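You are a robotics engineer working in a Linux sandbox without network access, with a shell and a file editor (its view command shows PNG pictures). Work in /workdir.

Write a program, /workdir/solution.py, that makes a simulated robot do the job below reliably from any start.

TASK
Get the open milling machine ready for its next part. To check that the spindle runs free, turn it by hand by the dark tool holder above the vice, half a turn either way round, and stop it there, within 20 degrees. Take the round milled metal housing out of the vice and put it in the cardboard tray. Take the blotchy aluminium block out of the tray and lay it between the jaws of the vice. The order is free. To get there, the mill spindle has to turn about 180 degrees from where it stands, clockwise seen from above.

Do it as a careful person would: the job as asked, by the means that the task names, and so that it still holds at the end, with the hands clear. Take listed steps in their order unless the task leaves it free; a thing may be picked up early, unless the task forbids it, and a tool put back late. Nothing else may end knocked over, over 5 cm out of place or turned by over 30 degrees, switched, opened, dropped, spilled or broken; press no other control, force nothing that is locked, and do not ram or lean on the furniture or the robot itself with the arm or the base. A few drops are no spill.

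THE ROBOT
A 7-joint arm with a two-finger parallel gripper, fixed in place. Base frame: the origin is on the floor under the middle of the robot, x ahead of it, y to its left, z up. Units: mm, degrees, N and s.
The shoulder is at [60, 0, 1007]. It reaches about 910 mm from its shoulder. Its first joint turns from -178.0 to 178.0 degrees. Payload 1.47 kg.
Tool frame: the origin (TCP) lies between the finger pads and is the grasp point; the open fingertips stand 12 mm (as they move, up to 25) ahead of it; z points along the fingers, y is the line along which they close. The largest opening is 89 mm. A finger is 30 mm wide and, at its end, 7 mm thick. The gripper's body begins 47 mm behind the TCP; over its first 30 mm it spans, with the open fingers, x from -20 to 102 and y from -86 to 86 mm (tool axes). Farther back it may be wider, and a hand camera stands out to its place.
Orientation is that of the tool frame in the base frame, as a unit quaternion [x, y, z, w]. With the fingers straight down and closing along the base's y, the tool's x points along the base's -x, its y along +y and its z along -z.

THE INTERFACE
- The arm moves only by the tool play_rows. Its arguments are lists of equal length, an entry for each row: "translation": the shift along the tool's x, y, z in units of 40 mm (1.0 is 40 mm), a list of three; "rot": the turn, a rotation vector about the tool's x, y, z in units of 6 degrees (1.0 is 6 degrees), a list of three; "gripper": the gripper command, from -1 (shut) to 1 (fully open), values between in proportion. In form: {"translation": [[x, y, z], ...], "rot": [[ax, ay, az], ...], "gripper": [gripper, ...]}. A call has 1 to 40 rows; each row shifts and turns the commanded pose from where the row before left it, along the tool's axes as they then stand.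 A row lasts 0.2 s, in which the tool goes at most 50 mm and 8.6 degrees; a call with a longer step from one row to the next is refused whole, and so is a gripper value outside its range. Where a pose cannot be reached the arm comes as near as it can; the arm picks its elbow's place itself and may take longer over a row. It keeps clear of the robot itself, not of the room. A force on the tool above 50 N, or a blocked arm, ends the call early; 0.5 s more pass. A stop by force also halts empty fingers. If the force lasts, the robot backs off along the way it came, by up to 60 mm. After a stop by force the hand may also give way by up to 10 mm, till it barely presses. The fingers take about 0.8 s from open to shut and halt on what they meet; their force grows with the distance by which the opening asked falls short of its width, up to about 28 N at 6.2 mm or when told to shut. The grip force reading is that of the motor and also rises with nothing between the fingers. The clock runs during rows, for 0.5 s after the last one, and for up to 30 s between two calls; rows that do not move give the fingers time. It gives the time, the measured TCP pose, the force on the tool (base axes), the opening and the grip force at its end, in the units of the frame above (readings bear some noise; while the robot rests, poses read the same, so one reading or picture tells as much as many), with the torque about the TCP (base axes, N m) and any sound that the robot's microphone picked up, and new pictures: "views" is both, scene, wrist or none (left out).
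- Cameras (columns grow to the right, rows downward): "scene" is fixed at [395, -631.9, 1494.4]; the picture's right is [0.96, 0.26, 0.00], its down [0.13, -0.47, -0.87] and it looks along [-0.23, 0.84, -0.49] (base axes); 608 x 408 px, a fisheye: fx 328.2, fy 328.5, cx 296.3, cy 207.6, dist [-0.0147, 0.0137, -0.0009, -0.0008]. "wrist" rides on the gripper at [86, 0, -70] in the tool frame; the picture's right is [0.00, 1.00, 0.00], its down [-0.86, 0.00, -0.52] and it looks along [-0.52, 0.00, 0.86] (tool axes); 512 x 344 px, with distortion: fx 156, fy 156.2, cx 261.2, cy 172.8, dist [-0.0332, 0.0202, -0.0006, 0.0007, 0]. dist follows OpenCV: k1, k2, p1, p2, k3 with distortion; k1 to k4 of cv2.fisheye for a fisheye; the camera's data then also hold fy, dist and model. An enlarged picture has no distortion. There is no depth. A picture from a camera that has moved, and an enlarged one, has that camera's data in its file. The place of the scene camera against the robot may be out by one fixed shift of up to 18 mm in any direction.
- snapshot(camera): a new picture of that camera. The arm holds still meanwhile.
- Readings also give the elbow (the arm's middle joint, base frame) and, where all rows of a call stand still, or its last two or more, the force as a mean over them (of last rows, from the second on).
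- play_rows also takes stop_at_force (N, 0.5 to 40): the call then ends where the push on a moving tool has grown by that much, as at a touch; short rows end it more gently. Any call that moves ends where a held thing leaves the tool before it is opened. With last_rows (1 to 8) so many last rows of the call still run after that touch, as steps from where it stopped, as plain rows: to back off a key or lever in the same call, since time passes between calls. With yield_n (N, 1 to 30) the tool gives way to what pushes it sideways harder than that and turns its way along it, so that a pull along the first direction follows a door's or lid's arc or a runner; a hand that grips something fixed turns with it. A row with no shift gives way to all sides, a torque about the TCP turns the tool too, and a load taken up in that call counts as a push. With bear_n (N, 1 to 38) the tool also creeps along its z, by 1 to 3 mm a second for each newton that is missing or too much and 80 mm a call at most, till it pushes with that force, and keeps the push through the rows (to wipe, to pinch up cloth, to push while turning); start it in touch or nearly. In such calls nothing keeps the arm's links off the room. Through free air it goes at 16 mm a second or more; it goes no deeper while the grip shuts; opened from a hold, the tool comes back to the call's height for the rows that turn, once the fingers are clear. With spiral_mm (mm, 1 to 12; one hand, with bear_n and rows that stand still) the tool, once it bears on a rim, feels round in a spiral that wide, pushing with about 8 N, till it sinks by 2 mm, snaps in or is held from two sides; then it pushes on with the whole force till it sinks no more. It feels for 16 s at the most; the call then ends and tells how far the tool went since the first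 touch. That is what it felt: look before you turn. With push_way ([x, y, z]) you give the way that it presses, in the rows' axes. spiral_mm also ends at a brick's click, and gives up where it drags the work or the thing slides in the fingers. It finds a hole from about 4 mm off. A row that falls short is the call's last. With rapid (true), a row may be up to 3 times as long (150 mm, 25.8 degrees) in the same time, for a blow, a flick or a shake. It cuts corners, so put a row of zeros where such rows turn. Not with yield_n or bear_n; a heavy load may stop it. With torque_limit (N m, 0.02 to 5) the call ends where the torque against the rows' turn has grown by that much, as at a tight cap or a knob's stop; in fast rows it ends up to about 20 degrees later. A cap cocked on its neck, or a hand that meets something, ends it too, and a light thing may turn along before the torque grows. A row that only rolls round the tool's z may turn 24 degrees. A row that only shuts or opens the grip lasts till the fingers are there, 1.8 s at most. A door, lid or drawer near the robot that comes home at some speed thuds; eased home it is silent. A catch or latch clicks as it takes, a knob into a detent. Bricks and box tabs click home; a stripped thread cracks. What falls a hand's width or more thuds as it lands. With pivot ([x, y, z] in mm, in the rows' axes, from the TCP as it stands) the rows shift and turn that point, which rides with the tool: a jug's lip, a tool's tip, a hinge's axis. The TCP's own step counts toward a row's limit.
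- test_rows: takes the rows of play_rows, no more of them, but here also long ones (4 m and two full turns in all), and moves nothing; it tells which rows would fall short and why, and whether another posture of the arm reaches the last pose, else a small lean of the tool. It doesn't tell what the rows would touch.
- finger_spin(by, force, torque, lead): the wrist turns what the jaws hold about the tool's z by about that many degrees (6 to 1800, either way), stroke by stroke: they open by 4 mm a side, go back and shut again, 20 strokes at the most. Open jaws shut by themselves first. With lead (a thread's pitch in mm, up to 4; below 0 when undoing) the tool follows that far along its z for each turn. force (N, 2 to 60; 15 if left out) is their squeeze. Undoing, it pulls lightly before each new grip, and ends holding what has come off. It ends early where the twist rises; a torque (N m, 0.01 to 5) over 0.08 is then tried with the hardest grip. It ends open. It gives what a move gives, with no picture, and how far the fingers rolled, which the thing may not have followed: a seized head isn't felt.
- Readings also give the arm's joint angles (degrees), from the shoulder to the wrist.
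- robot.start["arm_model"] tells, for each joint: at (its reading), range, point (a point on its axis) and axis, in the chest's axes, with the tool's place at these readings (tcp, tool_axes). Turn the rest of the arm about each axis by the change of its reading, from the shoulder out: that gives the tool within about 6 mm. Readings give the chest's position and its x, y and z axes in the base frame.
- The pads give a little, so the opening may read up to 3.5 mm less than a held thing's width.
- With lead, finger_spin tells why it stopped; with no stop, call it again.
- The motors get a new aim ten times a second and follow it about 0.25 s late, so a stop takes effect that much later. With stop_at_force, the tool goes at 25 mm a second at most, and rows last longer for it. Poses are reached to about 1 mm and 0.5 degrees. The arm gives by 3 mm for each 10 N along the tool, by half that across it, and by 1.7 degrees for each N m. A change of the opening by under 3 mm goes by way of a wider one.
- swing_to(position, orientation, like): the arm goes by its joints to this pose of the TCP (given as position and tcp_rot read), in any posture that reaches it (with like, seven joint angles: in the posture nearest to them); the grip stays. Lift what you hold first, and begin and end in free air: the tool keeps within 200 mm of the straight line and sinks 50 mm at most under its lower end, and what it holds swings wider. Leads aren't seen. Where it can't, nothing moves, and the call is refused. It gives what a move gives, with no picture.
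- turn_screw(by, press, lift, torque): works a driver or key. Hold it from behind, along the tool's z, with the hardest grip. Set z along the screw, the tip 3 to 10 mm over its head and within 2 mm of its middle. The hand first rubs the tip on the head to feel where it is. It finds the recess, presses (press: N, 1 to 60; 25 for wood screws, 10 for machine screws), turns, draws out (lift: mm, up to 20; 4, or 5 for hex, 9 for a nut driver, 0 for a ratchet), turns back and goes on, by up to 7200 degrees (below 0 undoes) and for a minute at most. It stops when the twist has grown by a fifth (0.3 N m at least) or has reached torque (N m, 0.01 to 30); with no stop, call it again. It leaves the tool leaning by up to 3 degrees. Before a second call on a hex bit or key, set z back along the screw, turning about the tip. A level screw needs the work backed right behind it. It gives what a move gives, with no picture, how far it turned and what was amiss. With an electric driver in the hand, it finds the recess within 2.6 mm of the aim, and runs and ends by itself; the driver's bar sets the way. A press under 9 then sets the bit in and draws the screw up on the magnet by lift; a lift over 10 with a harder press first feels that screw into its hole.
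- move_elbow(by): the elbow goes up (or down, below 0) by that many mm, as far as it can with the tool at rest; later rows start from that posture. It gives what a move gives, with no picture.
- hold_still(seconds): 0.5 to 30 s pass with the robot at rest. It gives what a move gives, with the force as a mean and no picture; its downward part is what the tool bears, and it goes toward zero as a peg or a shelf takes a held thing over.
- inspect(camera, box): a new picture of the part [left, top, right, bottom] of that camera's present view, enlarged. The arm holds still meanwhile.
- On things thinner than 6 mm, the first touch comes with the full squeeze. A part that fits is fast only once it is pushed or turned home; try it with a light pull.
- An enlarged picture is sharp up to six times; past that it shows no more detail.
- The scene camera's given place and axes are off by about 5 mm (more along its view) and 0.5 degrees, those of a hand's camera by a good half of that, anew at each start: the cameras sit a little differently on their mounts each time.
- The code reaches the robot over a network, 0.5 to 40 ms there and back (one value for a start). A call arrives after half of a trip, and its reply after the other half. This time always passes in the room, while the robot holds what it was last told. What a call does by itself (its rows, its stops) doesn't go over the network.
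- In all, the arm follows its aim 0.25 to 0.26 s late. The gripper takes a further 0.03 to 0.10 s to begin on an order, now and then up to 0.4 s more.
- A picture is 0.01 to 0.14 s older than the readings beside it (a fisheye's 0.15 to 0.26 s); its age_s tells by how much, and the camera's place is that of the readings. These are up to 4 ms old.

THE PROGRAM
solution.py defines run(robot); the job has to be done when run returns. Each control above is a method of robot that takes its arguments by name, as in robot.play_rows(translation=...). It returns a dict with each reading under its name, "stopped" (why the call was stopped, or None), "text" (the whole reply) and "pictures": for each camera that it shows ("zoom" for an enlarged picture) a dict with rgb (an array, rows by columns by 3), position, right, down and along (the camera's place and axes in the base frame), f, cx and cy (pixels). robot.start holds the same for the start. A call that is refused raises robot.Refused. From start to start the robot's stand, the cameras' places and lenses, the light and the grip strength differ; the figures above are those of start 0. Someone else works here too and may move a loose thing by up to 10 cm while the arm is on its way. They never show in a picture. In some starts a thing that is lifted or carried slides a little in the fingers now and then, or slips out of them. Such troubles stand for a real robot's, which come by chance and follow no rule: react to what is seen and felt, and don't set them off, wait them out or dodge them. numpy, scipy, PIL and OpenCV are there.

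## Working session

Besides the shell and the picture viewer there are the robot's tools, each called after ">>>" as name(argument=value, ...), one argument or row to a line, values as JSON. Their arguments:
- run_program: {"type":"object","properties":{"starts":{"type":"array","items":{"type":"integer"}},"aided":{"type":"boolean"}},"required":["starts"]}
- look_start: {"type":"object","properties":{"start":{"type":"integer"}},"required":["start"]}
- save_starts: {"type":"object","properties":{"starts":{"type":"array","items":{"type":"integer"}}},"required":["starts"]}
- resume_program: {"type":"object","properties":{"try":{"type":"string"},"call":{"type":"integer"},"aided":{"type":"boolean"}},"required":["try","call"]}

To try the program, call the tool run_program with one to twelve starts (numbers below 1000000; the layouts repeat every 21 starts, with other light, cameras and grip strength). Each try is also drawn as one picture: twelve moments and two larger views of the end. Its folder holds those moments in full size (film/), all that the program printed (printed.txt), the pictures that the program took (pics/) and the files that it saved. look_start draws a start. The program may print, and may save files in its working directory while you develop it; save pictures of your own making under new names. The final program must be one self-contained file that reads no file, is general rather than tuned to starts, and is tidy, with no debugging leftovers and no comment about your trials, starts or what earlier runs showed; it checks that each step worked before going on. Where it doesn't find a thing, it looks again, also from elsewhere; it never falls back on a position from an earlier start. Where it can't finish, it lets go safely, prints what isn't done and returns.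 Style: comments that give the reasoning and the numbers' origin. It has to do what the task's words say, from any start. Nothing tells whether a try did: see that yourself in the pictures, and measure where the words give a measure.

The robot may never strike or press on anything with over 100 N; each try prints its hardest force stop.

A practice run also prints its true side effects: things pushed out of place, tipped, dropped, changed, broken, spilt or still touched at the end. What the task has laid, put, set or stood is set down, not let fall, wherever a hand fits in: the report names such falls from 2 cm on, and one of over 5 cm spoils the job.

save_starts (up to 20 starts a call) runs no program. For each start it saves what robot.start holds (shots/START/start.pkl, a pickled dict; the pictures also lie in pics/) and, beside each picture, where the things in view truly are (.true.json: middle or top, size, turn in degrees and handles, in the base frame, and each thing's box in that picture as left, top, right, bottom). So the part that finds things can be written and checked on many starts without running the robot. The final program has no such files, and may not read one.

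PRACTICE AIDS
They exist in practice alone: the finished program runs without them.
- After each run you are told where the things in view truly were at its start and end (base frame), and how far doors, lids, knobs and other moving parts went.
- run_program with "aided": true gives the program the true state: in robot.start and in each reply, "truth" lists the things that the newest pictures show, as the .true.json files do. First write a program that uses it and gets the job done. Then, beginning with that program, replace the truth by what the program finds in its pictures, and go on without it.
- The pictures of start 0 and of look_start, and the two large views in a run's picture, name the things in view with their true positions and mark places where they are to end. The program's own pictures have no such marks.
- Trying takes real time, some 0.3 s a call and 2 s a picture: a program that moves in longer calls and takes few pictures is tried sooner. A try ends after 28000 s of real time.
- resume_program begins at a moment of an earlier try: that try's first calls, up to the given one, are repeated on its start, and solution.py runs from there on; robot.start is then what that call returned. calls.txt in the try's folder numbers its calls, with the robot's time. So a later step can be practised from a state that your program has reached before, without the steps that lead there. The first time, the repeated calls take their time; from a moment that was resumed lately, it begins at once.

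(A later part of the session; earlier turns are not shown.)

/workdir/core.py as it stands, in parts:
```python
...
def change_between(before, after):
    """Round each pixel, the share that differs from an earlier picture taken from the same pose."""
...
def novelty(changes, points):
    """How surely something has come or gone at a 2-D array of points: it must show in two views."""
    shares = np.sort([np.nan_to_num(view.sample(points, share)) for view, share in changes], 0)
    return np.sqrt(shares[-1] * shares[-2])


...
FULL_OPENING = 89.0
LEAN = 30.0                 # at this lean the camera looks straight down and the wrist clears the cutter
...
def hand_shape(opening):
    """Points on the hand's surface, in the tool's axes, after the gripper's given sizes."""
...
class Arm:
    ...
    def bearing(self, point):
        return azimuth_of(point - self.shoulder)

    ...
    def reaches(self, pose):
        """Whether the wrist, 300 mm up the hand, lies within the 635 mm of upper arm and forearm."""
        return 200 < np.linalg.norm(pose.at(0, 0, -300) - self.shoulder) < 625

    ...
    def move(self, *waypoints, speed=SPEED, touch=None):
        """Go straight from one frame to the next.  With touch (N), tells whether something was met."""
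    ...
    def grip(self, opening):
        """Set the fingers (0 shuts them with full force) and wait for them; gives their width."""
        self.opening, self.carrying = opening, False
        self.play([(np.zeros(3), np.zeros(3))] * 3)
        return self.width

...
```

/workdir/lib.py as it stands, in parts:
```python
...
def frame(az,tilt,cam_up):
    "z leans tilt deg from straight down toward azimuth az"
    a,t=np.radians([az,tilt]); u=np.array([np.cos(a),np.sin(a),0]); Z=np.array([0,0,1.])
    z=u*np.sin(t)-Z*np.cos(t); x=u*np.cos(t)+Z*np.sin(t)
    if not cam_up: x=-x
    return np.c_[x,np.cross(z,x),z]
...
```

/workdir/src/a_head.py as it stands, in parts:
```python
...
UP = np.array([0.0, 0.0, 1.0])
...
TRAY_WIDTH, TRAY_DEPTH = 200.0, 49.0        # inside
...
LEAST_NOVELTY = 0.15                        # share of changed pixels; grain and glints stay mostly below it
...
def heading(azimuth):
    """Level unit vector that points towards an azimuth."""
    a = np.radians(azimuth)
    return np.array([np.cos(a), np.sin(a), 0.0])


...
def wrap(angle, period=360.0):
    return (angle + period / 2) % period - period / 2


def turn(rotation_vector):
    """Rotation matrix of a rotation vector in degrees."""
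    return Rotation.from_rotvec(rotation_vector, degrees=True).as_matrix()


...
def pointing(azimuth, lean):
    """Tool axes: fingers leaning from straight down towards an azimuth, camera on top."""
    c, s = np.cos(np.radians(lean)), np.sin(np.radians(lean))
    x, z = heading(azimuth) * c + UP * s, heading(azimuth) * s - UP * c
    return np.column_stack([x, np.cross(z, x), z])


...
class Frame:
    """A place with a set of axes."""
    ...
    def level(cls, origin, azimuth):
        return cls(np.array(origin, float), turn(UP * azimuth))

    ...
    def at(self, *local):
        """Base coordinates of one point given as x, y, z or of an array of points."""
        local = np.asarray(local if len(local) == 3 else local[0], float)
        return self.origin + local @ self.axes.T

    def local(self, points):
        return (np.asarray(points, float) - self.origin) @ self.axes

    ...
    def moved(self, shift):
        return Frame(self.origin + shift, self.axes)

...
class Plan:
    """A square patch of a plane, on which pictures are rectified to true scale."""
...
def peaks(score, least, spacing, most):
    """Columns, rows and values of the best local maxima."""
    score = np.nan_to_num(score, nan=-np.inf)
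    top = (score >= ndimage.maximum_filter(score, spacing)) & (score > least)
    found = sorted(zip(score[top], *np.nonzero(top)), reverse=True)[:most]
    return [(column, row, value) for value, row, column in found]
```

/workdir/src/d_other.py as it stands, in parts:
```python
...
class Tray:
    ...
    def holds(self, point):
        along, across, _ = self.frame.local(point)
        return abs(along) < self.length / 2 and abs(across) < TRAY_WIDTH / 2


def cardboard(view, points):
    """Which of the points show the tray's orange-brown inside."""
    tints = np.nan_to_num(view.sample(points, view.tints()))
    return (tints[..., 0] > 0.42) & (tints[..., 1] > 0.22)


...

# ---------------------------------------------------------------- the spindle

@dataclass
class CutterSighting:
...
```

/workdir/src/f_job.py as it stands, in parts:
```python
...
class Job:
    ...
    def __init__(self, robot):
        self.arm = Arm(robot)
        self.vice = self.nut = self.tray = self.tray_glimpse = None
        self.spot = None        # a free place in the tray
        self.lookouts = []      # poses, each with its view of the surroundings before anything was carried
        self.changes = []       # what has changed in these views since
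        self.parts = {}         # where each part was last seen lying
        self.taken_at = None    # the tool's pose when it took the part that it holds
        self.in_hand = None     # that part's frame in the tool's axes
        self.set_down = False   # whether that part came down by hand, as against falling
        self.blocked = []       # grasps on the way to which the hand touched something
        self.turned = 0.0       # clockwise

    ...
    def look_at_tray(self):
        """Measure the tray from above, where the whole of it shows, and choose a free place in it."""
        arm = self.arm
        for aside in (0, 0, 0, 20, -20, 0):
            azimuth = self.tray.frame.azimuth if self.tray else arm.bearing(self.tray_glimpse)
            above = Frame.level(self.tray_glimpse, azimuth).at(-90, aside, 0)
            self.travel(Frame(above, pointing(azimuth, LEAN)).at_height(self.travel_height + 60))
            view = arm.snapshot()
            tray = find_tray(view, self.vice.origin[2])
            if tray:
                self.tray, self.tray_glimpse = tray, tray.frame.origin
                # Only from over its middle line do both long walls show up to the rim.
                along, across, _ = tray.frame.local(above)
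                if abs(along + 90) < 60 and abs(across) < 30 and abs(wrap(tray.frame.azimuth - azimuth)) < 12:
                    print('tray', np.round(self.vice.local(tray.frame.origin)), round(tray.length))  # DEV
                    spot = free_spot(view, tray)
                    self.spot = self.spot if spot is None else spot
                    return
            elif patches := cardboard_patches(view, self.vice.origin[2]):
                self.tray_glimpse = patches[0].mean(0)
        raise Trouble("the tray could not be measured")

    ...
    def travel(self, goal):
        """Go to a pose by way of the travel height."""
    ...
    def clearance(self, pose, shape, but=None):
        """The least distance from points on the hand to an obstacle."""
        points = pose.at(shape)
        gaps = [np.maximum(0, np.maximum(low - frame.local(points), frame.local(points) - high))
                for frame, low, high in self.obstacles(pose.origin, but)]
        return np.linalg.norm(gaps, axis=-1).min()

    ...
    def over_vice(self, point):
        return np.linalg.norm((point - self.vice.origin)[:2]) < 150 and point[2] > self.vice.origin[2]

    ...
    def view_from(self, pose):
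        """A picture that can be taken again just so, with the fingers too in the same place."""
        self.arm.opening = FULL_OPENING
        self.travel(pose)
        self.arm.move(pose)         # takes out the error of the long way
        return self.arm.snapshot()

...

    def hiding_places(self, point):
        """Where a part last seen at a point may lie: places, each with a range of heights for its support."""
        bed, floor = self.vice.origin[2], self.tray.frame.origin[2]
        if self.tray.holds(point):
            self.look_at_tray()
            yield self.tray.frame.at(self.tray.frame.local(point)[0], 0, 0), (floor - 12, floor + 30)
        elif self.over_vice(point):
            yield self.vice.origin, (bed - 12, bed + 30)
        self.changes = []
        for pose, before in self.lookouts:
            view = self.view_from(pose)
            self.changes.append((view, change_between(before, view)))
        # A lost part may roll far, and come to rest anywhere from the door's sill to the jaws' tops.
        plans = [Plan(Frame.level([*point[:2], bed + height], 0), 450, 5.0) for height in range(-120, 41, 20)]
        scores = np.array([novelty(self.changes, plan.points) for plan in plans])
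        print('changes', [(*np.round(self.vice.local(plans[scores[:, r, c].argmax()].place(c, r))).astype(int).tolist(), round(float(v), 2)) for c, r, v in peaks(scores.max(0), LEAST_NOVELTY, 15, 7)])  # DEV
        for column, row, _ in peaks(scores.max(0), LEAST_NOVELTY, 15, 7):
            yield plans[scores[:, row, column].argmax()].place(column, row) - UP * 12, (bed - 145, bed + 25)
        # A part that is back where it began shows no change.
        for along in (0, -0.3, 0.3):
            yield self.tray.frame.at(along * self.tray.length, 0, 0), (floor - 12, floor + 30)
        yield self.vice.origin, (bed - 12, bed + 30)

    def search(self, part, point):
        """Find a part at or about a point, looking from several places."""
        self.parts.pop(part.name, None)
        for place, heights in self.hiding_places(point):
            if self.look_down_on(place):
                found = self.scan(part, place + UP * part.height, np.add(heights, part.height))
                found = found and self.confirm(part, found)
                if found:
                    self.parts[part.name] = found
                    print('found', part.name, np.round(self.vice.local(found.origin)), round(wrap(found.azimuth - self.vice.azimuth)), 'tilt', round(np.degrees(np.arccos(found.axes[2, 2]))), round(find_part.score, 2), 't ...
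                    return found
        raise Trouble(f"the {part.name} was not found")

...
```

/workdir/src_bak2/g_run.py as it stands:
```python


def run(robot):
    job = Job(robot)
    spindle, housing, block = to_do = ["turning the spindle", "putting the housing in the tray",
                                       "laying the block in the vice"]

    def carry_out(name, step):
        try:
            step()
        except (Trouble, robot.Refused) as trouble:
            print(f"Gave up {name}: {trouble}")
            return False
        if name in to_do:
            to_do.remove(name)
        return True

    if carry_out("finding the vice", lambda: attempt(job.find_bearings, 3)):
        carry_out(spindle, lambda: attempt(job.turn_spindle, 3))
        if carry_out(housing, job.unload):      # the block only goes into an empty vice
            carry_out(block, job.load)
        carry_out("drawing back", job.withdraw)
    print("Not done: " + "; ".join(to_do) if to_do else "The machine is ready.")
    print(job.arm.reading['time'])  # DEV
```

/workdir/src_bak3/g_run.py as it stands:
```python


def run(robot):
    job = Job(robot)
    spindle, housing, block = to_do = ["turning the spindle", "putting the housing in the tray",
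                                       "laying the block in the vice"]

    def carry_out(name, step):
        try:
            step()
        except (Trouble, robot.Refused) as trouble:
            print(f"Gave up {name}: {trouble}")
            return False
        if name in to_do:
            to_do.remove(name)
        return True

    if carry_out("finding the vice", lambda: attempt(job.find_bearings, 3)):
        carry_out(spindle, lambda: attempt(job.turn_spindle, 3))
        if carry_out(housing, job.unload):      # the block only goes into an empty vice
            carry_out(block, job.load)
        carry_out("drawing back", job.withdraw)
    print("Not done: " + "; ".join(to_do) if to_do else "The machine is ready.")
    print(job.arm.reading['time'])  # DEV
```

View /workdir/m.png

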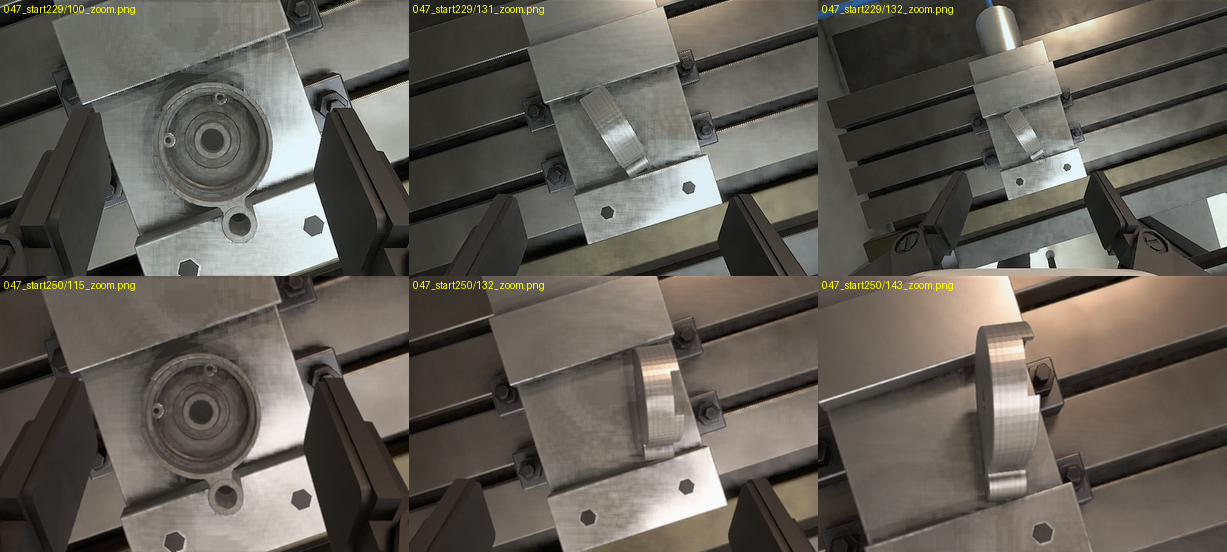

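```bash
cd /workdir && python - <<'E'
def sub(p,a,b):
    s=open(p).read(); assert s.count(a)==1,(p,a,s.count(a)); open(p,'w').write(s.replace(a,b))
sub('src/d_other.py','''

# ---------------------------------------------------------------- the spindle''','''

def things_in(view, tray):
    """The places on the tray's floor at which something lies or stands."""
    plan = Plan(tray.frame.moved(UP * 25), tray.length / 2, 2.0)      # half as high as a part on its edge
    along, across, _ = np.abs(np.moveaxis(tray.frame.local(plan.points), -1, 0))
    inside = (along < tray.length / 2 - 20) & (across < TRAY_WIDTH / 2 - 10)
    labels, count = ndimage.label(ndimage.binary_opening(inside & ~cardboard(view, plan.points), np.ones((5, 5))))
    return [plan.points[labels == label].mean(0) - UP * 25 for label in range(1, count + 1)]


# ---------------------------------------------------------------- the spindle''')
p='src/f_job.py'
sub(p,'''        self.spot = None        # a free place in the tray
''','''        self.spot = None        # a free place in the tray
        self.things = []        # and the places in it that are taken
''')
sub(p,'''                    self.spot = self.spot if spot is None else spot
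''','''                    self.spot, self.things = self.spot if spot is None else spot, things_in(view, tray)
                    print('things', [np.round(self.vice.local(t)).tolist() for t in self.things])  # DEV
''')
s=open(p).read()
old=s[s.index('    def hiding_places(self, point):'):s.index('    def search(self, part, point):')]
new='''    def changed_places(self, point):
        """Take the pictures of the surroundings again; gives the places about a point that now look different."""
        self.changes = []
        for pose, before in self.lookouts:
            view = self.view_from(pose)
            self.changes.append((view, change_between(before, view)))
        plans = [Plan(Frame.level([*point[:2], self.vice.origin[2] + height], 0), 450, 5.0)
                 for height in range(-120, 41, 20)]
        scores = np.array([novelty(self.changes, plan.points) for plan in plans])
        print('changes', [(*np.round(self.vice.local(plans[scores[:, r, c].argmax()].place(c, r))).astype(int).tolist(), round(float(v), 2)) for c, r, v in peaks(scores.max(0), LEAST_NOVELTY, 15, 7)])  # DEV
        return [plans[scores[:, row, column].argmax()].place(column, row) - UP * 12
                for column, row, _ in peaks(scores.max(0), LEAST_NOVELTY, 15, 7)]

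    def tip_over(self, place, rest):
        """Feel for a part on its edge at a place and lay it down at another; gives where to look next."""
        arm, outward = self.arm, self.tray.frame.azimuth if self.tray.holds(place) else self.vice.azimuth
        # The fingertips close 28 mm up: a lying part is 19 mm high at most, a standing one 50 mm at least.
        poses = [Frame(place + UP * 57, pointing(outward + aside, LEAN)) for aside in (0, 90, -90)]
        poses = [pose for pose in poses if abs(wrap(pose.azimuth - arm.bearing(place))) < 115
                 and arm.reaches(pose) and self.clearance(pose, hand_shape(FULL_OPENING)) > 5]
        if not poses:
            return place
        pose = poses[0]
        self.travel(pose.moved(UP * 40))
        # Closing alone topples a part that stands to one side.  One that is held is put down at
        # 30 degrees, about its long side: it falls flat from 20 degrees on.
        if not arm.move(pose, touch=4) and arm.grip(0) > 10:
            long_side = heading(pose.azimuth - (0 if arm.width < 35 else 90))
            tilted = Frame(rest + UP * 57, turn(30 * long_side) @ pose.axes)
            arm.move(pose.moved(UP * 25), tilted.moved(UP * 25), speed=100.0)
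            arm.move(tilted.moved(-UP * 20), touch=3)
            place = rest
        print('tip', np.round(self.vice.local(pose.origin)), np.round(self.vice.local(arm.pose.origin)), arm.width, arm.reading['time'])  # DEV
        arm.grip(FULL_OPENING)
        arm.move(arm.pose.moved(UP * 40), speed=100.0)
        return place

    def hiding_places(self, point):
        """Where a part last seen at a point may lie: places, each with a range of heights for its support."""
        bed, floor = self.vice.origin[2], self.tray.frame.origin[2]
        in_vice, in_tray = (bed - 12, bed + 30), (floor - 12, floor + 30)
        if self.tray.holds(point):
            self.look_at_tray()
            yield self.tray.frame.at(self.tray.frame.local(point)[0], 0, 0), in_tray
        elif self.over_vice(point):
            yield self.vice.origin, in_vice
        # A lost part may roll far, and come to rest anywhere from the door's sill to the jaws' tops.
        for place in self.changed_places(point):
            yield place, (bed - 145, bed + 25)
        # One that is back where it began shows no change.
        self.look_at_tray()
        for place in self.things:
            yield place, in_tray
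        yield self.vice.origin, in_vice
        # One that has come to stand on its edge is only recognised once it lies flat again.
        stands = [(place, self.spot, in_tray) for place in self.things]
        stands += [(self.vice.at(*offset, 0), self.vice.origin, in_vice)
                   for offset in ((0, 0), (0, 25), (0, -25), (20, 0), (-20, 0))]
        for place, rest, heights in sorted(stands, key=lambda stand: np.linalg.norm(stand[1] - point)):
            yield self.tip_over(place, rest), heights

'''
open(p,'w').write(s.replace(old,new))
E
cat dev3.py mkhint.sh; awk '$2>70 && $2<90' runs/037_start2/calls.txt | tr '\n' ';'; echo; awk '$2>198 && $2<211' runs/037_start40/calls.txt | tr '\n' ';'
```

```text
# ---- dev harness: a part lies somewhere (HINT, vice frame); practise finding and fetching it
def run(robot):
    job = Job(robot); arm = job.arm
    if "pictures" not in robot.start or "wrist" not in robot.start["pictures"]: raise SystemExit
    job.vice = Frame.level(VICE[:3], VICE[3]); job.nut = job.vice.at(0, 0, 325)
    job.tray_glimpse = job.vice.at(-753, -452, 0)
    arm.grip(FULL_OPENING)
    job.withdraw()
    job.measure_vice()
    job.look_at_tray()
    plain = job.hiding_places
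    def hiding(point):
        if job.tray.holds(point) or (job.over_vice(point) and job.set_down):
            yield from plain(point)
        yield job.vice.at(*HINT), (785, 955)
    job.hiding_places = hiding
    job.may_be_ours = lambda part, frame: True
    try:
        if WHAT == "housing":
            job.transfer(HOUSING, job.vice.at(*HINT), job.lower_into_tray, job.lies_in_tray)
        else:
            job.transfer(BLOCK, job.vice.at(*HINT), job.lower_into_vice, job.lies_in_vice)
    except Trouble as t:
        print("FAILED", t, arm.reading["time"])
#!/bin/bash
# usage: mkhint.sh "vice x,y,z,az" "hint" what
cd /workdir; ./build.sh
(sed 's/self.robot, self.reading = robot, robot.start/robot.start = dict(robot.start, **robot.snapshot(camera="wrist")); robot.start["arm_model"] = robot.start.get("arm_model") or MODEL; self.robot, self.reading = robot, robot.start/' core.py | grep -v "print(.tray.\|examine.,\|confirm.,"; echo "VICE, HINT, WHAT = ($1), ($2), '$3'"; python -c "
import pickle; print('MODEL =', pickle.load(open('shots/0/start.pkl','rb'))['arm_model'])"; cat dev3.py) > solution.py
46 70.6 s play_rows;47 71.7 s play_rows;48 78.7 s play_rows;49 83.6 s swing_to;50 89.7 s play_rows;51 89.8 s snapshot;
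118 198.8 s play_rows;119 199.9 s play_rows;120 201.1 s play_rows;121 205.0 s play_rows;122 207.2 s swing_to;123 210.1 s play_rows;124 210.8 s play_rows;125 210.8 s inspect;
```

```bash
cd /workdir && ls && cat build.sh mkfinal.sh mkreal.sh mkhint.sh mkdev.sh && wc -l src/*.py && cat dev3.py
```

```text
R.pkl
build.sh
cases.pkl
cell.py
core.py
dev1.py
dev2.py
dev3.py
dv.py
e1.py
e2.py
e3.py
e4.py
e5.py
e6.py
exm.py
geo.py
kin.py
lib.py
m.png
m_scene0.png
m_scene1.png
m_wrist0.png
m_wrist1.png
mk.sh
mkdev.sh
mkfinal.sh
mkhint.sh
mkreal.sh
mont.py
off.py
pic.py
pics
runs
shots
solution.py
src
src_bak1
src_bak2
src_bak3
start0
summ.py
summ2.py
t1.py
t10.py
t11.py
t12.py
t13.py
t14.py
t15.py
t16.py
t17.py
t18.py
t19.py
t2.py
t20.py
t21.py
t22.py
t23.py
t24.py
t25.py
t26.py
t27.py
t28.py
t29.py
t3.py
t30.py
t31.py
t32.py
t33.py
t34.py
t35.py
t36.py
t4.py
t5.py
t6.py
t7.py
t8.py
t9.py
v1.py
v2.py
v3.py
#!/bin/bash
cd /workdir; cat src/[a-y]_*.py > core.py
#!/bin/bash
cd /workdir; ./build.sh; grep -v '# DEV$' core.py > solution.py
#!/bin/bash
# real program, with the DEV prints going to dev.txt
cd /workdir; ./build.sh
(sed '/# DEV$/ s/print(/dev(/' core.py; echo; echo "def dev(*a):"; echo "    with open('dev.txt', 'a') as f: print(*a, file=f)") > solution.py
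#!/bin/bash
# usage: mkhint.sh "vice x,y,z,az" "hint" what
cd /workdir; ./build.sh
(sed 's/self.robot, self.reading = robot, robot.start/robot.start = dict(robot.start, **robot.snapshot(camera="wrist")); robot.start["arm_model"] = robot.start.get("arm_model") or MODEL; self.robot, self.reading = robot, robot.start/' core.py | grep -v "print(.tray.\|examine.,\|confirm.,"; echo "VICE, HINT, WHAT = ($1), ($2), '$3'"; python -c "
import pickle; print('MODEL =', pickle.load(open('shots/0/start.pkl','rb'))['arm_model'])"; cat dev3.py) > solution.py
#!/bin/bash
# usage: mkdev.sh SEED DROPS WHAT
cd /workdir; ./mkreal.sh; (echo "SEED, DROPS, WHAT, AVOID = $1, $2, '$3', (${4:-0, 0})"; cat dev2.py) >> solution.py
  199 src/a_head.py
  129 src/b_vice.py
  155 src/c_parts.py
  113 src/d_other.py
  162 src/e_arm.py
  636 src/f_job.py
   23 src/g_run.py
 1417 total

# ---- dev harness: a part lies somewhere (HINT, vice frame); practise finding and fetching it
def run(robot):
    job = Job(robot); arm = job.arm
    if "pictures" not in robot.start or "wrist" not in robot.start["pictures"]: raise SystemExit
    job.vice = Frame.level(VICE[:3], VICE[3]); job.nut = job.vice.at(0, 0, 325)
    job.tray_glimpse = job.vice.at(-753, -452, 0)
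    arm.grip(FULL_OPENING)
    job.withdraw()
    job.measure_vice()
    job.look_at_tray()
    plain = job.hiding_places
    def hiding(point):
        if job.tray.holds(point) or (job.over_vice(point) and job.set_down):
            yield from plain(point)
        yield job.vice.at(*HINT), (785, 955)
    job.hiding_places = hiding
    job.may_be_ours = lambda part, frame: True
    try:
        if WHAT == "housing":
            job.transfer(HOUSING, job.vice.at(*HINT), job.lower_into_tray, job.lies_in_tray)
        else:
            job.transfer(BLOCK, job.vice.at(*HINT), job.lower_into_vice, job.lies_in_vice)
    except Trouble as t:
        print("FAILED", t, arm.reading["time"])
```

```bash
cd /workdir && cat src/f_job.py src/g_run.py
```

```text
# ---------------------------------------------------------------- the job

TRAVEL_HEIGHT = 85.0        # of the TCP over the vice's bed: a part clears the bench's things, the hand the cutter
NEAREST = 250.0             # with the TCP nearer to the shoulder, the arm folds against the robot's body
HALF_TURN = 180.0
# The fingers work the holder between these directions, counted from straight into the machine:
# farther left they meet the coolant nozzle, farther right the wrist runs out of travel.
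STROKE_FROM, STROKE_TO = 6.0, -24.0
HOLDER_OPENING = 49.0       # clears the 40 mm nut and still passes the nozzle
# Places (in the vice's frame), directions and leans from which the vice's screws are sighted.
VICE_VIEWS = (((-60, -40, 70), 45, 30), ((-70, 30, 70), -35, 25), ((-70, 0, 70), 0, 22))


def attempt(step, times):
    """Run a step until it goes through.  A part that has slipped must first be found again."""
    for left in reversed(range(times)):
        try:
            return step()
        except Trouble as trouble:
            if not left or isinstance(trouble, Slipped):
                raise
            print(f"Trying again: {trouble}")


@dataclass
class Grasp:
    pose: Frame             # of the tool
    width: float            # of the part between the fingers
    opening: float          # of the fingers on their way down


class Job:
    """The steps of the job, with what has been learnt about the room so far."""

    def __init__(self, robot):
        self.arm = Arm(robot)
        self.vice = self.nut = self.tray = self.tray_glimpse = None
        self.spot = None        # a free place in the tray
        self.things = []        # and the places in it that are taken
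        self.lookouts = []      # poses, each with its view of the surroundings before anything was carried
        self.changes = []       # what has changed in these views since
        self.parts = {}         # where each part was last seen lying
        self.taken_at = None    # the tool's pose when it took the part that it holds
        self.in_hand = None     # that part's frame in the tool's axes
        self.set_down = False   # whether that part came down by hand, as against falling
        self.blocked = []       # grasps on the way to which the hand touched something
        self.turned = 0.0       # clockwise

    # ---- finding the vice and the tray

    def vantages(self):
        """Stay, then roll the camera round the hand, then do the same from a lower place."""
        arm = self.arm
        for lower in (False, True):
            roll = arm.reading["joint angles"][6]
            if lower:
                arm.swing(arm.bearing(arm.pose.origin), TUCKED, roll)
            yield
            step = -np.copysign(70.0, roll)
            while abs(arm.reading["joint angles"][6] + step) < 165:
                arm.move(Frame(arm.pose.origin, arm.pose.axes @ turn(UP * step)))
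                yield

    def survey(self):
        """Get a first sight of the vice and the tray, without leaving the free room near the robot."""
        self.vice = None
        for _ in self.vantages():
            view = self.arm.snapshot()
            patches = cardboard_patches(view, np.mean(WORK_HEIGHTS))
            if patches:
                self.tray_glimpse = patches[0].mean(0)
            for near in [] if self.vice else blue_patches(view)[:3]:
                self.vice = recognise_vice(self.arm.zoom(near, 160), near)
                if self.vice:
                    break
            if self.vice and self.tray_glimpse is not None:
                return
        if not self.vice:
            raise Trouble("the vice was not found")

    def measure_vice(self):
        """Sight the vice from five sides, which also tells how the camera sits on the hand."""
        arm, sightings = self.arm, []

        def sight():
            view = arm.zoom(self.vice.at(-20, 0, JAW_HEIGHT), 80)
            found = track_vice(view, self.vice)
            if found:
                self.vice = found
                sightings.append((view.picture, view.project(screws_of(found))))
            return found

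        arm.swing(arm.bearing(arm.pose.origin), TUCKED, arm.reading["joint angles"][6])
        self.get_ready()
        if not sight():
            raise Trouble("the vice was not confirmed from nearer by")
        # A slanting view tells the camera's offset along its own axis from the vice's height.  It
        # straightens the wrist, which flips unless the hand keeps to the arm's own plane.
        bearing = arm.bearing(arm.pose.origin)
        arm.move(Frame(self.vice.origin - 40 * heading(bearing) + 50 * UP, pointing(bearing, 60)))
        sight()
        self.get_ready()
        for place, azimuth, lean in VICE_VIEWS:
            arm.move(Frame(self.vice.at(place), pointing(self.vice.azimuth + azimuth, lean)))
            sight()
        self.get_ready()
        vice, mount_error, misfit = calibrate(sightings, self.vice)
        print('vice', np.round(vice.origin, 1), round(vice.azimuth, 1), len(sightings), round(misfit, 2))  # DEV
        if len(sightings) < 4 or misfit > 1.0:
            raise Trouble("the sightings of the vice do not agree")
        self.vice, arm.mount_error = vice, mount_error

    def find_bearings(self):
        self.survey()
        self.measure_vice()

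    def get_ready(self):
        self.arm.swing(self.arm.bearing(self.vice.origin), READY)

    def look_at_tray(self):
        """Measure the tray from above, where the whole of it shows, and choose a free place in it."""
        arm = self.arm
        for aside in (0, 0, 0, 20, -20, 0):
            azimuth = self.tray.frame.azimuth if self.tray else arm.bearing(self.tray_glimpse)
            above = Frame.level(self.tray_glimpse, azimuth).at(-90, aside, 0)
            self.travel(Frame(above, pointing(azimuth, LEAN)).at_height(self.travel_height + 60))
            view = arm.snapshot()
            tray = find_tray(view, self.vice.origin[2])
            if tray:
                self.tray, self.tray_glimpse = tray, tray.frame.origin
                # Only from over its middle line do both long walls show up to the rim.
                along, across, _ = tray.frame.local(above)
                if abs(along + 90) < 60 and abs(across) < 30 and abs(wrap(tray.frame.azimuth - azimuth)) < 12:
                    print('tray', np.round(self.vice.local(tray.frame.origin)), round(tray.length))  # DEV
                    spot = free_spot(view, tray)
                    self.spot, self.things = self.spot if spot is None else spot, things_in(view, tray)
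                    print('things', [np.round(self.vice.local(t)).tolist() for t in self.things])  # DEV
                    return
            elif patches := cardboard_patches(view, self.vice.origin[2]):
                self.tray_glimpse = patches[0].mean(0)
        raise Trouble("the tray could not be measured")

    # ---- the spindle

    def sight_spindle(self, near, half):
        return sight_cutter(self.arm.zoom(near - UP * 20, half), near)

    def holder_pose(self, azimuth, standoff):
        """The fingers point 20 degrees upward at the nut, so that the camera stays clear of the spindle's nose."""
        return Frame(self.nut - pointing(azimuth, 110)[:, 2] * standoff, pointing(azimuth, 110))

    def rising_poses(self, point):
        """The way up to a point over the vice, in the arm's own plane so that the wrist does not flip."""
        bearing = self.arm.bearing(point)
        return [Frame(point - heading(bearing) * back - UP * down, pointing(bearing, lean))
                for back, down, lean in ((110, 110, 65), (80, 40, 95))]

    def find_holder(self):
        """Look for the cutter over the vice, then fix its axis from both ends of the stroke."""
        for height in (325, 265, 205):
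            near = self.vice.at(0, 0, height)
            self.arm.move(*self.rising_poses(near))
            sightings = [self.sight_spindle(near, 70)]
            if sightings[0]:
                break
        else:
            raise Trouble("the cutter was not found")
        self.nut = nut_centre(sightings, near)
        self.arm.move(self.holder_pose(self.arm.bearing(near), 50))
        for direction in (STROKE_TO, STROKE_FROM):
            self.arm.move(self.holder_pose(self.vice.azimuth + direction, 50))
            sightings.append(self.sight_spindle(self.nut, 45))
            if not sightings[-1]:
                raise Trouble("the cutter was lost from view")
            self.nut = nut_centre(sightings, near)
        print('nut', np.round(self.vice.local(self.nut)))  # DEV

    def swing_round_nut(self, angle):
        """Turn the hand about the spindle's axis; gives how far it really went."""
        start, count = self.arm.pose, int(abs(angle) / 3.9) + 1
        self.arm.move(*(start.swung(self.nut, angle * (i + 1) / count) for i in range(count)))
        return wrap(azimuth_of(self.arm.pose.axes[:, 1]) - azimuth_of(start.axes[:, 1]))

    def work_holder(self):
        """Turn the nut stroke by stroke.  The hand's own turn is the measure, the flutes are the check."""
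        arm, start = self.arm, self.holder_pose(self.vice.azimuth + STROKE_FROM, 14)
        if arm.move(start, touch=10):
            raise Trouble("the fingers touched something beside the tool holder")
        before, seen = self.sight_spindle(self.nut, 35), self.turned
        for _ in range(12):
            if HALF_TURN - self.turned < 4:
                print('turned', round(self.turned), round(seen))  # DEV
                return
            if abs(arm.grip(0) - 2 * NUT_RADIUS) > 4:
                raise Trouble("the fingers did not close on the tool holder")
            stroke = -self.swing_round_nut(-min(STROKE_FROM - STROKE_TO, HALF_TURN - self.turned))
            self.turned += stroke
            arm.grip(HOLDER_OPENING)
            self.swing_round_nut(stroke)
            after = self.sight_spindle(self.nut, 35)
            seen += wrap(before.turn - after.turn, 360 / FLUTES) if before and after else stroke
            before = after
            if self.turned - seen > 22:     # the flutes are good to 15 degrees: the fingers have slid
                self.turned = seen
        raise Trouble("the spindle does not follow the hand")

    def turn_spindle(self):
        arm = self.arm
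        arm.grip(HOLDER_OPENING)
        self.nut = None
        try:
            self.find_holder()
            self.work_holder()
        finally:
            arm.grip(HOLDER_OPENING)
            if self.nut is not None:
                arm.move(self.holder_pose(azimuth_of(arm.pose.axes[:, 2]), 50),
                         self.holder_pose(arm.bearing(self.nut), 50), *self.rising_poses(self.nut)[::-1])
            self.get_ready()

    # ---- getting about

    @property
    def travel_height(self):
        return self.vice.origin[2] + TRAVEL_HEIGHT

    def route(self, start, end):
        """Frames on the way from one to another, about 12 degrees round the shoulder apart."""
        arm = self.arm
        sweep = wrap(arm.bearing(end.origin) - arm.bearing(start.origin))
        rotation, way = turn_between(start.axes, end.axes), []
        for t in np.linspace(0, 1, int(abs(sweep) / 12) + 2):
            # The chord runs too near the shoulder and the arc about it too near the machine's door.
            chord = (1 - t) * start.origin + t * end.origin
            curve = ((1 - t) * start.swung(arm.shoulder, t * sweep).origin
                     + t * end.swung(arm.shoulder, (t - 1) * sweep).origin)
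            way.append(Frame(0.4 * chord + 0.6 * curve, start.axes @ turn(t * rotation)))
        return way

    def drawn_in(self, pose):
        """The nearest pose within the lane from vice to tray: no farther out or round, and facing outward."""
        arm, far_end = self.arm, self.vice.origin if self.tray_glimpse is None else self.tray_glimpse
        lane = [frame.origin for frame in self.route(self.vice, Frame(far_end, self.vice.axes))]
        bearing = arm.bearing(pose.origin)
        angles, radii = np.transpose(sorted((wrap(arm.bearing(p) - bearing), arm.distance(p)) for p in lane))
        bearing += np.clip(0, angles[0], angles[-1])
        place = arm.shoulder + heading(bearing) * min(arm.distance(pose.origin), np.interp(0, angles, radii))
        azimuth = bearing + np.clip(wrap(pose.azimuth - bearing), -28, 28)
        return Frame(place, pointing(azimuth, LEAN)).at_height(self.travel_height)

    def mind_elbow(self):
        """A swing lifts the hand on its way: none is made with a part in it, or under the cutter."""
        if not self.arm.carrying and not self.over_vice(self.arm.pose.origin):
            self.arm.untwist()

    def travel(self, goal):
        """Go to a pose by way of the travel height."""
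        arm = self.arm
        start, end = arm.pose.at_height(self.travel_height), goal.at_height(self.travel_height)
        if np.linalg.norm(start.origin - end.origin) > 60:
            self.mind_elbow()
            way = [*self.route(self.drawn_in(start), self.drawn_in(end)), end]
            if arm.carrying and self.over_vice(goal.origin):    # nothing stands high there: come in low
                way = [pose for pose in way if not self.over_vice(pose.origin)]
            arm.move(start, *way, goal)
        else:
            arm.move(arm.pose.at_height(max(arm.pose.origin[2], goal.origin[2])), goal)

    def lookout(self, bearing):
        """A pose well clear of everything, from which the camera looks down on a wide stretch."""
        return self.arm.pose_at([bearing, *READY, 0.0])

    def obstacles(self, place, but):
        """What the hand at a place must keep off, as a frame and two opposite corners for each box."""
        gap, side = JAW_GAP / 2, JAW_WIDTH / 2
        boxes = [(self.vice, (-gap - FIXED_JAW_DEPTH, -side, 0), (-gap, side, JAW_HEIGHT)),
                 (self.vice, (gap, -side, 0), (gap + MOVING_JAW_DEPTH, side, JAW_HEIGHT)),
                 (self.vice, (-75, -side, -70), (150, side, 0)),        # its body and screw
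                 (self.vice, (-40, -78, -70), (55, 78, -45)),           # its clamps
                 (self.vice, (-75, -600, -130), (150, 300, -80))]       # the table, less 15 mm left to the touch
        if self.nut is not None:
            spindle = Frame(self.nut, self.vice.axes)
            boxes += [(spindle, (-8, -8, -58), (8, 8, 0)), (spindle, (-30, -30, -15), (30, 30, 150))]
        if self.tray:
            x, y, z = self.tray.length / 2, TRAY_WIDTH / 2, TRAY_DEPTH
            walls = [((-x, y, -z), (x, y + 40, z)), ((-x, -y - 40, -z), (x, -y, z)),
                     ((x, -y, -z), (x + 40, y, z)), ((-x - 40, -y, -z), (-x, y, z))]
            # Thin walls could slip between the points on the hand: they are made thick on the far side.
            whole = [((-x - 12, -y - 5, -z), (x + 12, y + 5, z))]
            boxes += [(self.tray.frame, *box) for box in (walls if self.tray.holds(place) else whole)]
        for part in (HOUSING, BLOCK):
< truncated lines 294-399 >
...plans])
        print('changes', [(*np.round(self.vice.local(plans[scores[:, r, c].argmax()].place(c, r))).astype(int).tolist(), round(float(v), 2)) for c, r, v in peaks(scores.max(0), LEAST_NOVELTY, 15, 7)])  # DEV
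        return [plans[scores[:, row, column].argmax()].place(column, row) - UP * 12
                for column, row, _ in peaks(scores.max(0), LEAST_NOVELTY, 15, 7)]

    def tip_over(self, place, rest):
        """Feel for a part on its edge at a place and lay it down at another; gives where to look next."""
        arm, outward = self.arm, self.tray.frame.azimuth if self.tray.holds(place) else self.vice.azimuth
        # The fingertips close 28 mm up: a lying part is 19 mm high at most, a standing one 50 mm at least.
        poses = [Frame(place + UP * 57, pointing(outward + aside, LEAN)) for aside in (0, 90, -90)]
        poses = [pose for pose in poses if abs(wrap(pose.azimuth - arm.bearing(place))) < 115
                 and arm.reaches(pose) and self.clearance(pose, hand_shape(FULL_OPENING)) > 5]
        if not poses:
            return place
        pose = poses[0]
        self.travel(pose.moved(UP * 40))
        # Closing alone topples a part that stands to one side.  One that is held is put down at
        # 30 degrees, about its long side: it falls flat from 20 degrees on.
        if not arm.move(pose, touch=4) and arm.grip(0) > 10:
            long_side = heading(pose.azimuth - (0 if arm.width < 35 else 90))
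            tilted = Frame(rest + UP * 57, turn(30 * long_side) @ pose.axes)
            arm.move(pose.moved(UP * 25), tilted.moved(UP * 25), speed=100.0)
            arm.move(tilted.moved(-UP * 20), touch=3)
            place = rest
        print('tip', np.round(self.vice.local(pose.origin)), np.round(self.vice.local(arm.pose.origin)), arm.width, arm.reading['time'])  # DEV
        arm.grip(FULL_OPENING)
        arm.move(arm.pose.moved(UP * 40), speed=100.0)
        return place

    def hiding_places(self, point):
        """Where a part last seen at a point may lie: places, each with a range of heights for its support."""
        bed, floor = self.vice.origin[2], self.tray.frame.origin[2]
        in_vice, in_tray = (bed - 12, bed + 30), (floor - 12, floor + 30)
        if self.tray.holds(point):
            self.look_at_tray()
            yield self.tray.frame.at(self.tray.frame.local(point)[0], 0, 0), in_tray
        elif self.over_vice(point):
            yield self.vice.origin, in_vice
        # A lost part may roll far, and come to rest anywhere from the door's sill to the jaws' tops.
        for place in self.changed_places(point):
            yield place, (bed - 145, bed + 25)
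        # One that is back where it began shows no change.
        self.look_at_tray()
        for place in self.things:
            yield place, in_tray
        yield self.vice.origin, in_vice
        # One that has come to stand on its edge is only recognised once it lies flat again.
        stands = [(place, self.spot, in_tray) for place in self.things]
        stands += [(self.vice.at(*offset, 0), self.vice.origin, in_vice)
                   for offset in ((0, 0), (0, 25), (0, -25), (20, 0), (-20, 0))]
        for place, rest, heights in sorted(stands, key=lambda stand: np.linalg.norm(stand[1] - point)):
            yield self.tip_over(place, rest), heights

    def search(self, part, point):
        """Find a part at or about a point, looking from several places."""
        self.parts.pop(part.name, None)
        for place, heights in self.hiding_places(point):
            if self.look_down_on(place):
                found = self.scan(part, place + UP * part.height, np.add(heights, part.height))
                found = found and self.confirm(part, found)
                if found:
                    self.parts[part.name] = found
                    print('found', part.name, np.round(self.vice.local(found.origin)), round(wrap(found.azimuth - self.vice.azimuth)), 'tilt', round(np.degrees(np.arccos(found.axes[2, 2]))), round(find_part.score, 2), 't', self.arm.reading['time'])  # DEV
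                    return found
        raise Trouble(f"the {part.name} was not found")

    # ---- taking a part

    def leans_at(self, point):
        """The hand's leans, the best first.  More lean reaches farther and keeps under the spindle's head."""
        if self.vice.local(point)[0] > -200:
            return LEAN, 45
        # Among things that have not been measured, an upright hand is the least in the way.
        return (LEAN, 10, 45) if self.tray.holds(point) else (10, LEAN, 45)

    def grasps(self, part, frame):
        """Ways of taking a part, each with a cost; the best has the fingertips 3 mm over its support."""
        bearing, support = self.arm.bearing(frame.origin), frame.at(part.underside)[:, 2].min()
        for azimuth in frame.azimuth + np.arange(0, 360, part.grip_step):
            if abs(wrap(azimuth - bearing)) > 115:
                continue
            approach = Frame.level(frame.origin, azimuth).at_height(support)
            along, across, _ = approach.local(frame.at(part.edges[:, :3])).T
            across = across[np.abs(along) < 22]                 # what comes between the fingers
            width, middle = np.ptp(across), (across.min() + across.max()) / 2
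            askew = abs(np.degrees(np.arcsin(frame.axes[:, 2] @ approach.axes[:, 1])))
            cost = abs(wrap(azimuth - bearing)) + 5 * abs(width - part.grip_width) + 8 * max(askew - 5, 0)
            for rank, lean in enumerate(self.leans_at(frame.origin)):
                axes = pointing(azimuth, lean)
                failures = sum(np.linalg.norm(pose.origin - frame.origin) < 40
                               and np.linalg.norm(turn_between(pose.axes, axes)) < 19 for pose in self.blocked)
                # The fingers' lowest corners go beside the part's middle: there they hold it deepest,
                # and it has no lever to swing on.
                for lift, ahead, margin in product((0, 3, 7), (0, 6, -6, 12), (9.0, 4.5)):
                    place = approach.at(ahead, middle, 3 + lift) - axes @ [-15, 0, finger_reach(width)]
                    yield (cost + 40 * rank + 200 * failures + 10 * lift + 6 * abs(ahead) + 8 * (9 - margin),
                           Grasp(Frame(place, axes), width, min(width + 2 * margin, FULL_OPENING)))

    def plan_grasp(self, part, frame):
        """The cheapest grasp for which the hand has room, open and shut; sets the fingers for it."""
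        for _, grasp in sorted(self.grasps(part, frame), key=lambda item: item[0]):
            shape = np.vstack([hand_shape(grasp.opening), hand_shape(grasp.width)])
            if self.arm.reaches(grasp.pose) and self.clearance(grasp.pose, shape, but=part) > 1.5:
                self.arm.opening = grasp.opening
                return grasp
        raise Trouble(f"the fingers have no room round the {part.name}")

    def pick(self, part, frame):
        arm, grasp = self.arm, self.plan_grasp(part, frame)
        self.blocked.append(grasp.pose)             # until it has proved good
        for pose in (grasp.pose.at_height(self.travel_height), grasp.pose.moved(UP * 40)):
            self.mind_elbow()
            if arm.move(pose, touch=8):
                raise Trouble(f"the hand touched something on its way to the {part.name}")
        # A last look from close by: it is sharper, and shows if the part has been moved meanwhile.
        self.blocked.pop()
        seen = self.look_again(part, frame)
        if not seen:
            raise Trouble(f"the {part.name} is no longer where it was seen")
        way = seen.origin - arm.eye
        frame = Frame(arm.eye + way * (frame.origin - arm.eye)[2] / way[2], seen.axes)
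        grasp = self.plan_grasp(part, frame)
        self.blocked.append(grasp.pose)
        # The deepest grip is the safest: feel for the support.
        if not arm.move(grasp.pose.moved(UP * 30), grasp.pose.moved(UP * 2), touch=8):
            arm.move(grasp.pose.moved(-UP * 14), speed=8.0, touch=3)
        print('  stop', np.round(self.vice.local(arm.pose.origin)), round(wrap(arm.pose.azimuth - self.vice.azimuth)), round(np.degrees(np.arccos(-arm.pose.axes[2, 2]))), 'dz', round(arm.pose.origin[2] - grasp.pose.origin[2], 1))  # DEV
        if arm.pose.origin[2] > grasp.pose.origin[2] + 10:
            raise Trouble(f"the hand touched something on its way to the {part.name}")
        # Rise by 1.5 mm, and by as much as the fingertips come down in closing.
        closing = (finger_reach(grasp.width) - finger_reach(grasp.opening)) * grasp.pose.axes[2, 2]
        arm.move(arm.pose.moved(UP * (1.5 - closing)))
        if not part.grip_width - 15 < arm.grip(0) < grasp.width + 4:
            raise Trouble(f"the fingers did not close on the {part.name}")
        print('grasp', np.round(self.vice.local(arm.pose.origin)), round(wrap(arm.pose.azimuth - self.vice.azimuth)), arm.width, round(find_part.score, 2), 'dz', round(arm.pose.origin[2] - grasp.pose.origin[2], 1))  # DEV
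        self.blocked.pop()
        self.taken_at, self.in_hand, arm.carrying = arm.pose, grasp.pose.relative(frame), True
        del self.parts[part.name]
        arm.move(arm.pose.moved(UP * 25), speed=70.0)

    # ---- setting a part down

    def resting_pose(self, part, place, azimuth):
        """The tool's pose at which the part rests on a place, as level as the hand can lean."""
        upward = pointing(azimuth, LEAN) @ self.in_hand.axes[:, 2]
        axes = pointing(azimuth, LEAN + np.clip(np.degrees(np.arcsin(upward @ heading(azimuth))), -5, 15))
        underside = self.in_hand.at(part.underside) @ axes.T
        middle = axes @ self.in_hand.at(0, 0, -part.height)
        return Frame(place - [*middle[:2], underside[:, 2].min()], axes)

    def lower(self, pose, clear):
        """Bring the part to a clear height over a pose, then gently down; gives how much higher it stopped."""
        arm = self.arm
        self.travel(pose.moved(UP * clear))
        if not arm.move(pose.moved(UP * 12), touch=4):
            self.set_down = True            # from here, it is in its place even if it slips
            if not arm.move(pose.moved(-UP * 20), speed=12.0, touch=4):
                raise Trouble("nothing was felt under the part")
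        print('touch', round(arm.pose.origin[2] - pose.origin[2], 1))  # DEV
        return arm.pose.origin[2] - pose.origin[2]

    def release(self):
        self.arm.grip(min(self.arm.width + 16, FULL_OPENING))
        self.arm.move(self.arm.pose.moved(UP * 30), speed=100.0)

    def lower_into_tray(self, part):
        # The way down is felt from over the rim, in case the tray has been moved.  The floor's
        # height is seen to within 8 mm; a touch much higher is on the rim or on the block.
        for _ in range(3):
            if self.lower(self.resting_pose(part, self.spot, self.tray.frame.azimuth), TRAY_DEPTH + 18) < 17:
                return
            self.look_at_tray()
        raise Trouble(f"the {part.name} met something above the tray's floor")

    def lower_into_vice(self, part):
        skew = wrap(azimuth_of(pointing(0, LEAN) @ self.in_hand.axes[:, 0]), 90)
        self.lower(self.resting_pose(part, self.vice.origin, self.vice.azimuth - skew), JAW_HEIGHT + 22)

    def lies_in_tray(self, part, frame):
        return (self.tray is not None and self.tray.holds(frame.origin)
                and self.tray.frame.local(frame.origin)[2] < part.height + 14)

    def lies_in_vice(self, part, frame):
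        along, across, _ = self.vice.local(frame.at(part.edges[:, :3])).T
        return (np.abs(along).max() < JAW_GAP / 2 + 2 and np.abs(across).max() < JAW_WIDTH / 2 + 2
                and abs(self.vice.local(frame.origin)[2] - part.height) < 0.5 * JAW_HEIGHT)

    def let_go(self):
        """Empty the hand and lift it clear; a part is set down where it was taken up."""
        arm = self.arm
        if arm.carrying:
            with suppress(Slipped):
                self.lower(self.taken_at, self.travel_height - self.taken_at.origin[2])
        if arm.pose.origin[2] < self.travel_height - 5:
            if arm.opening == 0:
                self.release()
            arm.move(arm.pose.at_height(self.travel_height), speed=100.0)
        arm.grip(FULL_OPENING)

    def transfer(self, part, point, lower_into, in_place):
        """Find a part, move it, and look that it lies right; after a mishap, start from where it then is."""
        arm, self.set_down = self.arm, False
        for tries_left in reversed(range(12)):
            frame = self.search(part, point)
            # A part that fell into its place is taken up and set down properly, while tries are left.
            if in_place(part, frame) and (self.set_down or tries_left < 6):
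                return
            point, self.set_down = frame.origin, False
            try:
                self.pick(part, frame)
                lower_into(part)
                self.release()
                point, self.set_down = arm.pose.origin, True
            except Trouble as trouble:
                print(f"Trying again: {trouble}")
                if isinstance(trouble, Slipped):
                    point = arm.pose.origin
                    print('at', np.round(self.vice.local(point)))  # DEV
            self.let_go()
            if not self.set_down:
                self.withdraw()
        raise Trouble(f"the {part.name} could not be moved")

    def unload(self):
        self.note_surroundings()
        attempt(self.look_at_tray, 2)
        if self.spot is None:
            raise Trouble("there is no free place in the tray")
        self.transfer(HOUSING, self.vice.at(0, 0, HOUSING.height), self.lower_into_tray, self.lies_in_tray)

    def load(self):
        self.transfer(BLOCK, self.tray.frame.origin, self.lower_into_vice, self.lies_in_vice)

    def withdraw(self):
        """Get clear of everything with an empty, open hand, and bring back an elbow that has wandered."""
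        self.let_go()
        self.travel(self.lookout(self.arm.bearing(self.vice.origin)))
        self.get_ready()


def run(robot):
    job = Job(robot)
    to_do = ["finding the vice", "turning the spindle", "putting the housing in the tray",
             "laying the block in the vice", "drawing the hand back"]
    bearings, spindle, housing, block, hand = to_do

    def carry_out(name, step):
        try:
            step()
        except (Trouble, robot.Refused) as trouble:
            print(f"Gave up {name}: {trouble}")
            return False
        to_do.remove(name)
        return True

    if carry_out(bearings, lambda: attempt(job.find_bearings, 3)):
        carry_out(spindle, lambda: attempt(job.turn_spindle, 3))
        if carry_out(housing, job.unload):      # the block only goes into an empty vice
            carry_out(block, job.load)
        carry_out(hand, job.withdraw)
    print("Not done: " + "; ".join(to_do) if to_do else "The machine is ready.")
```

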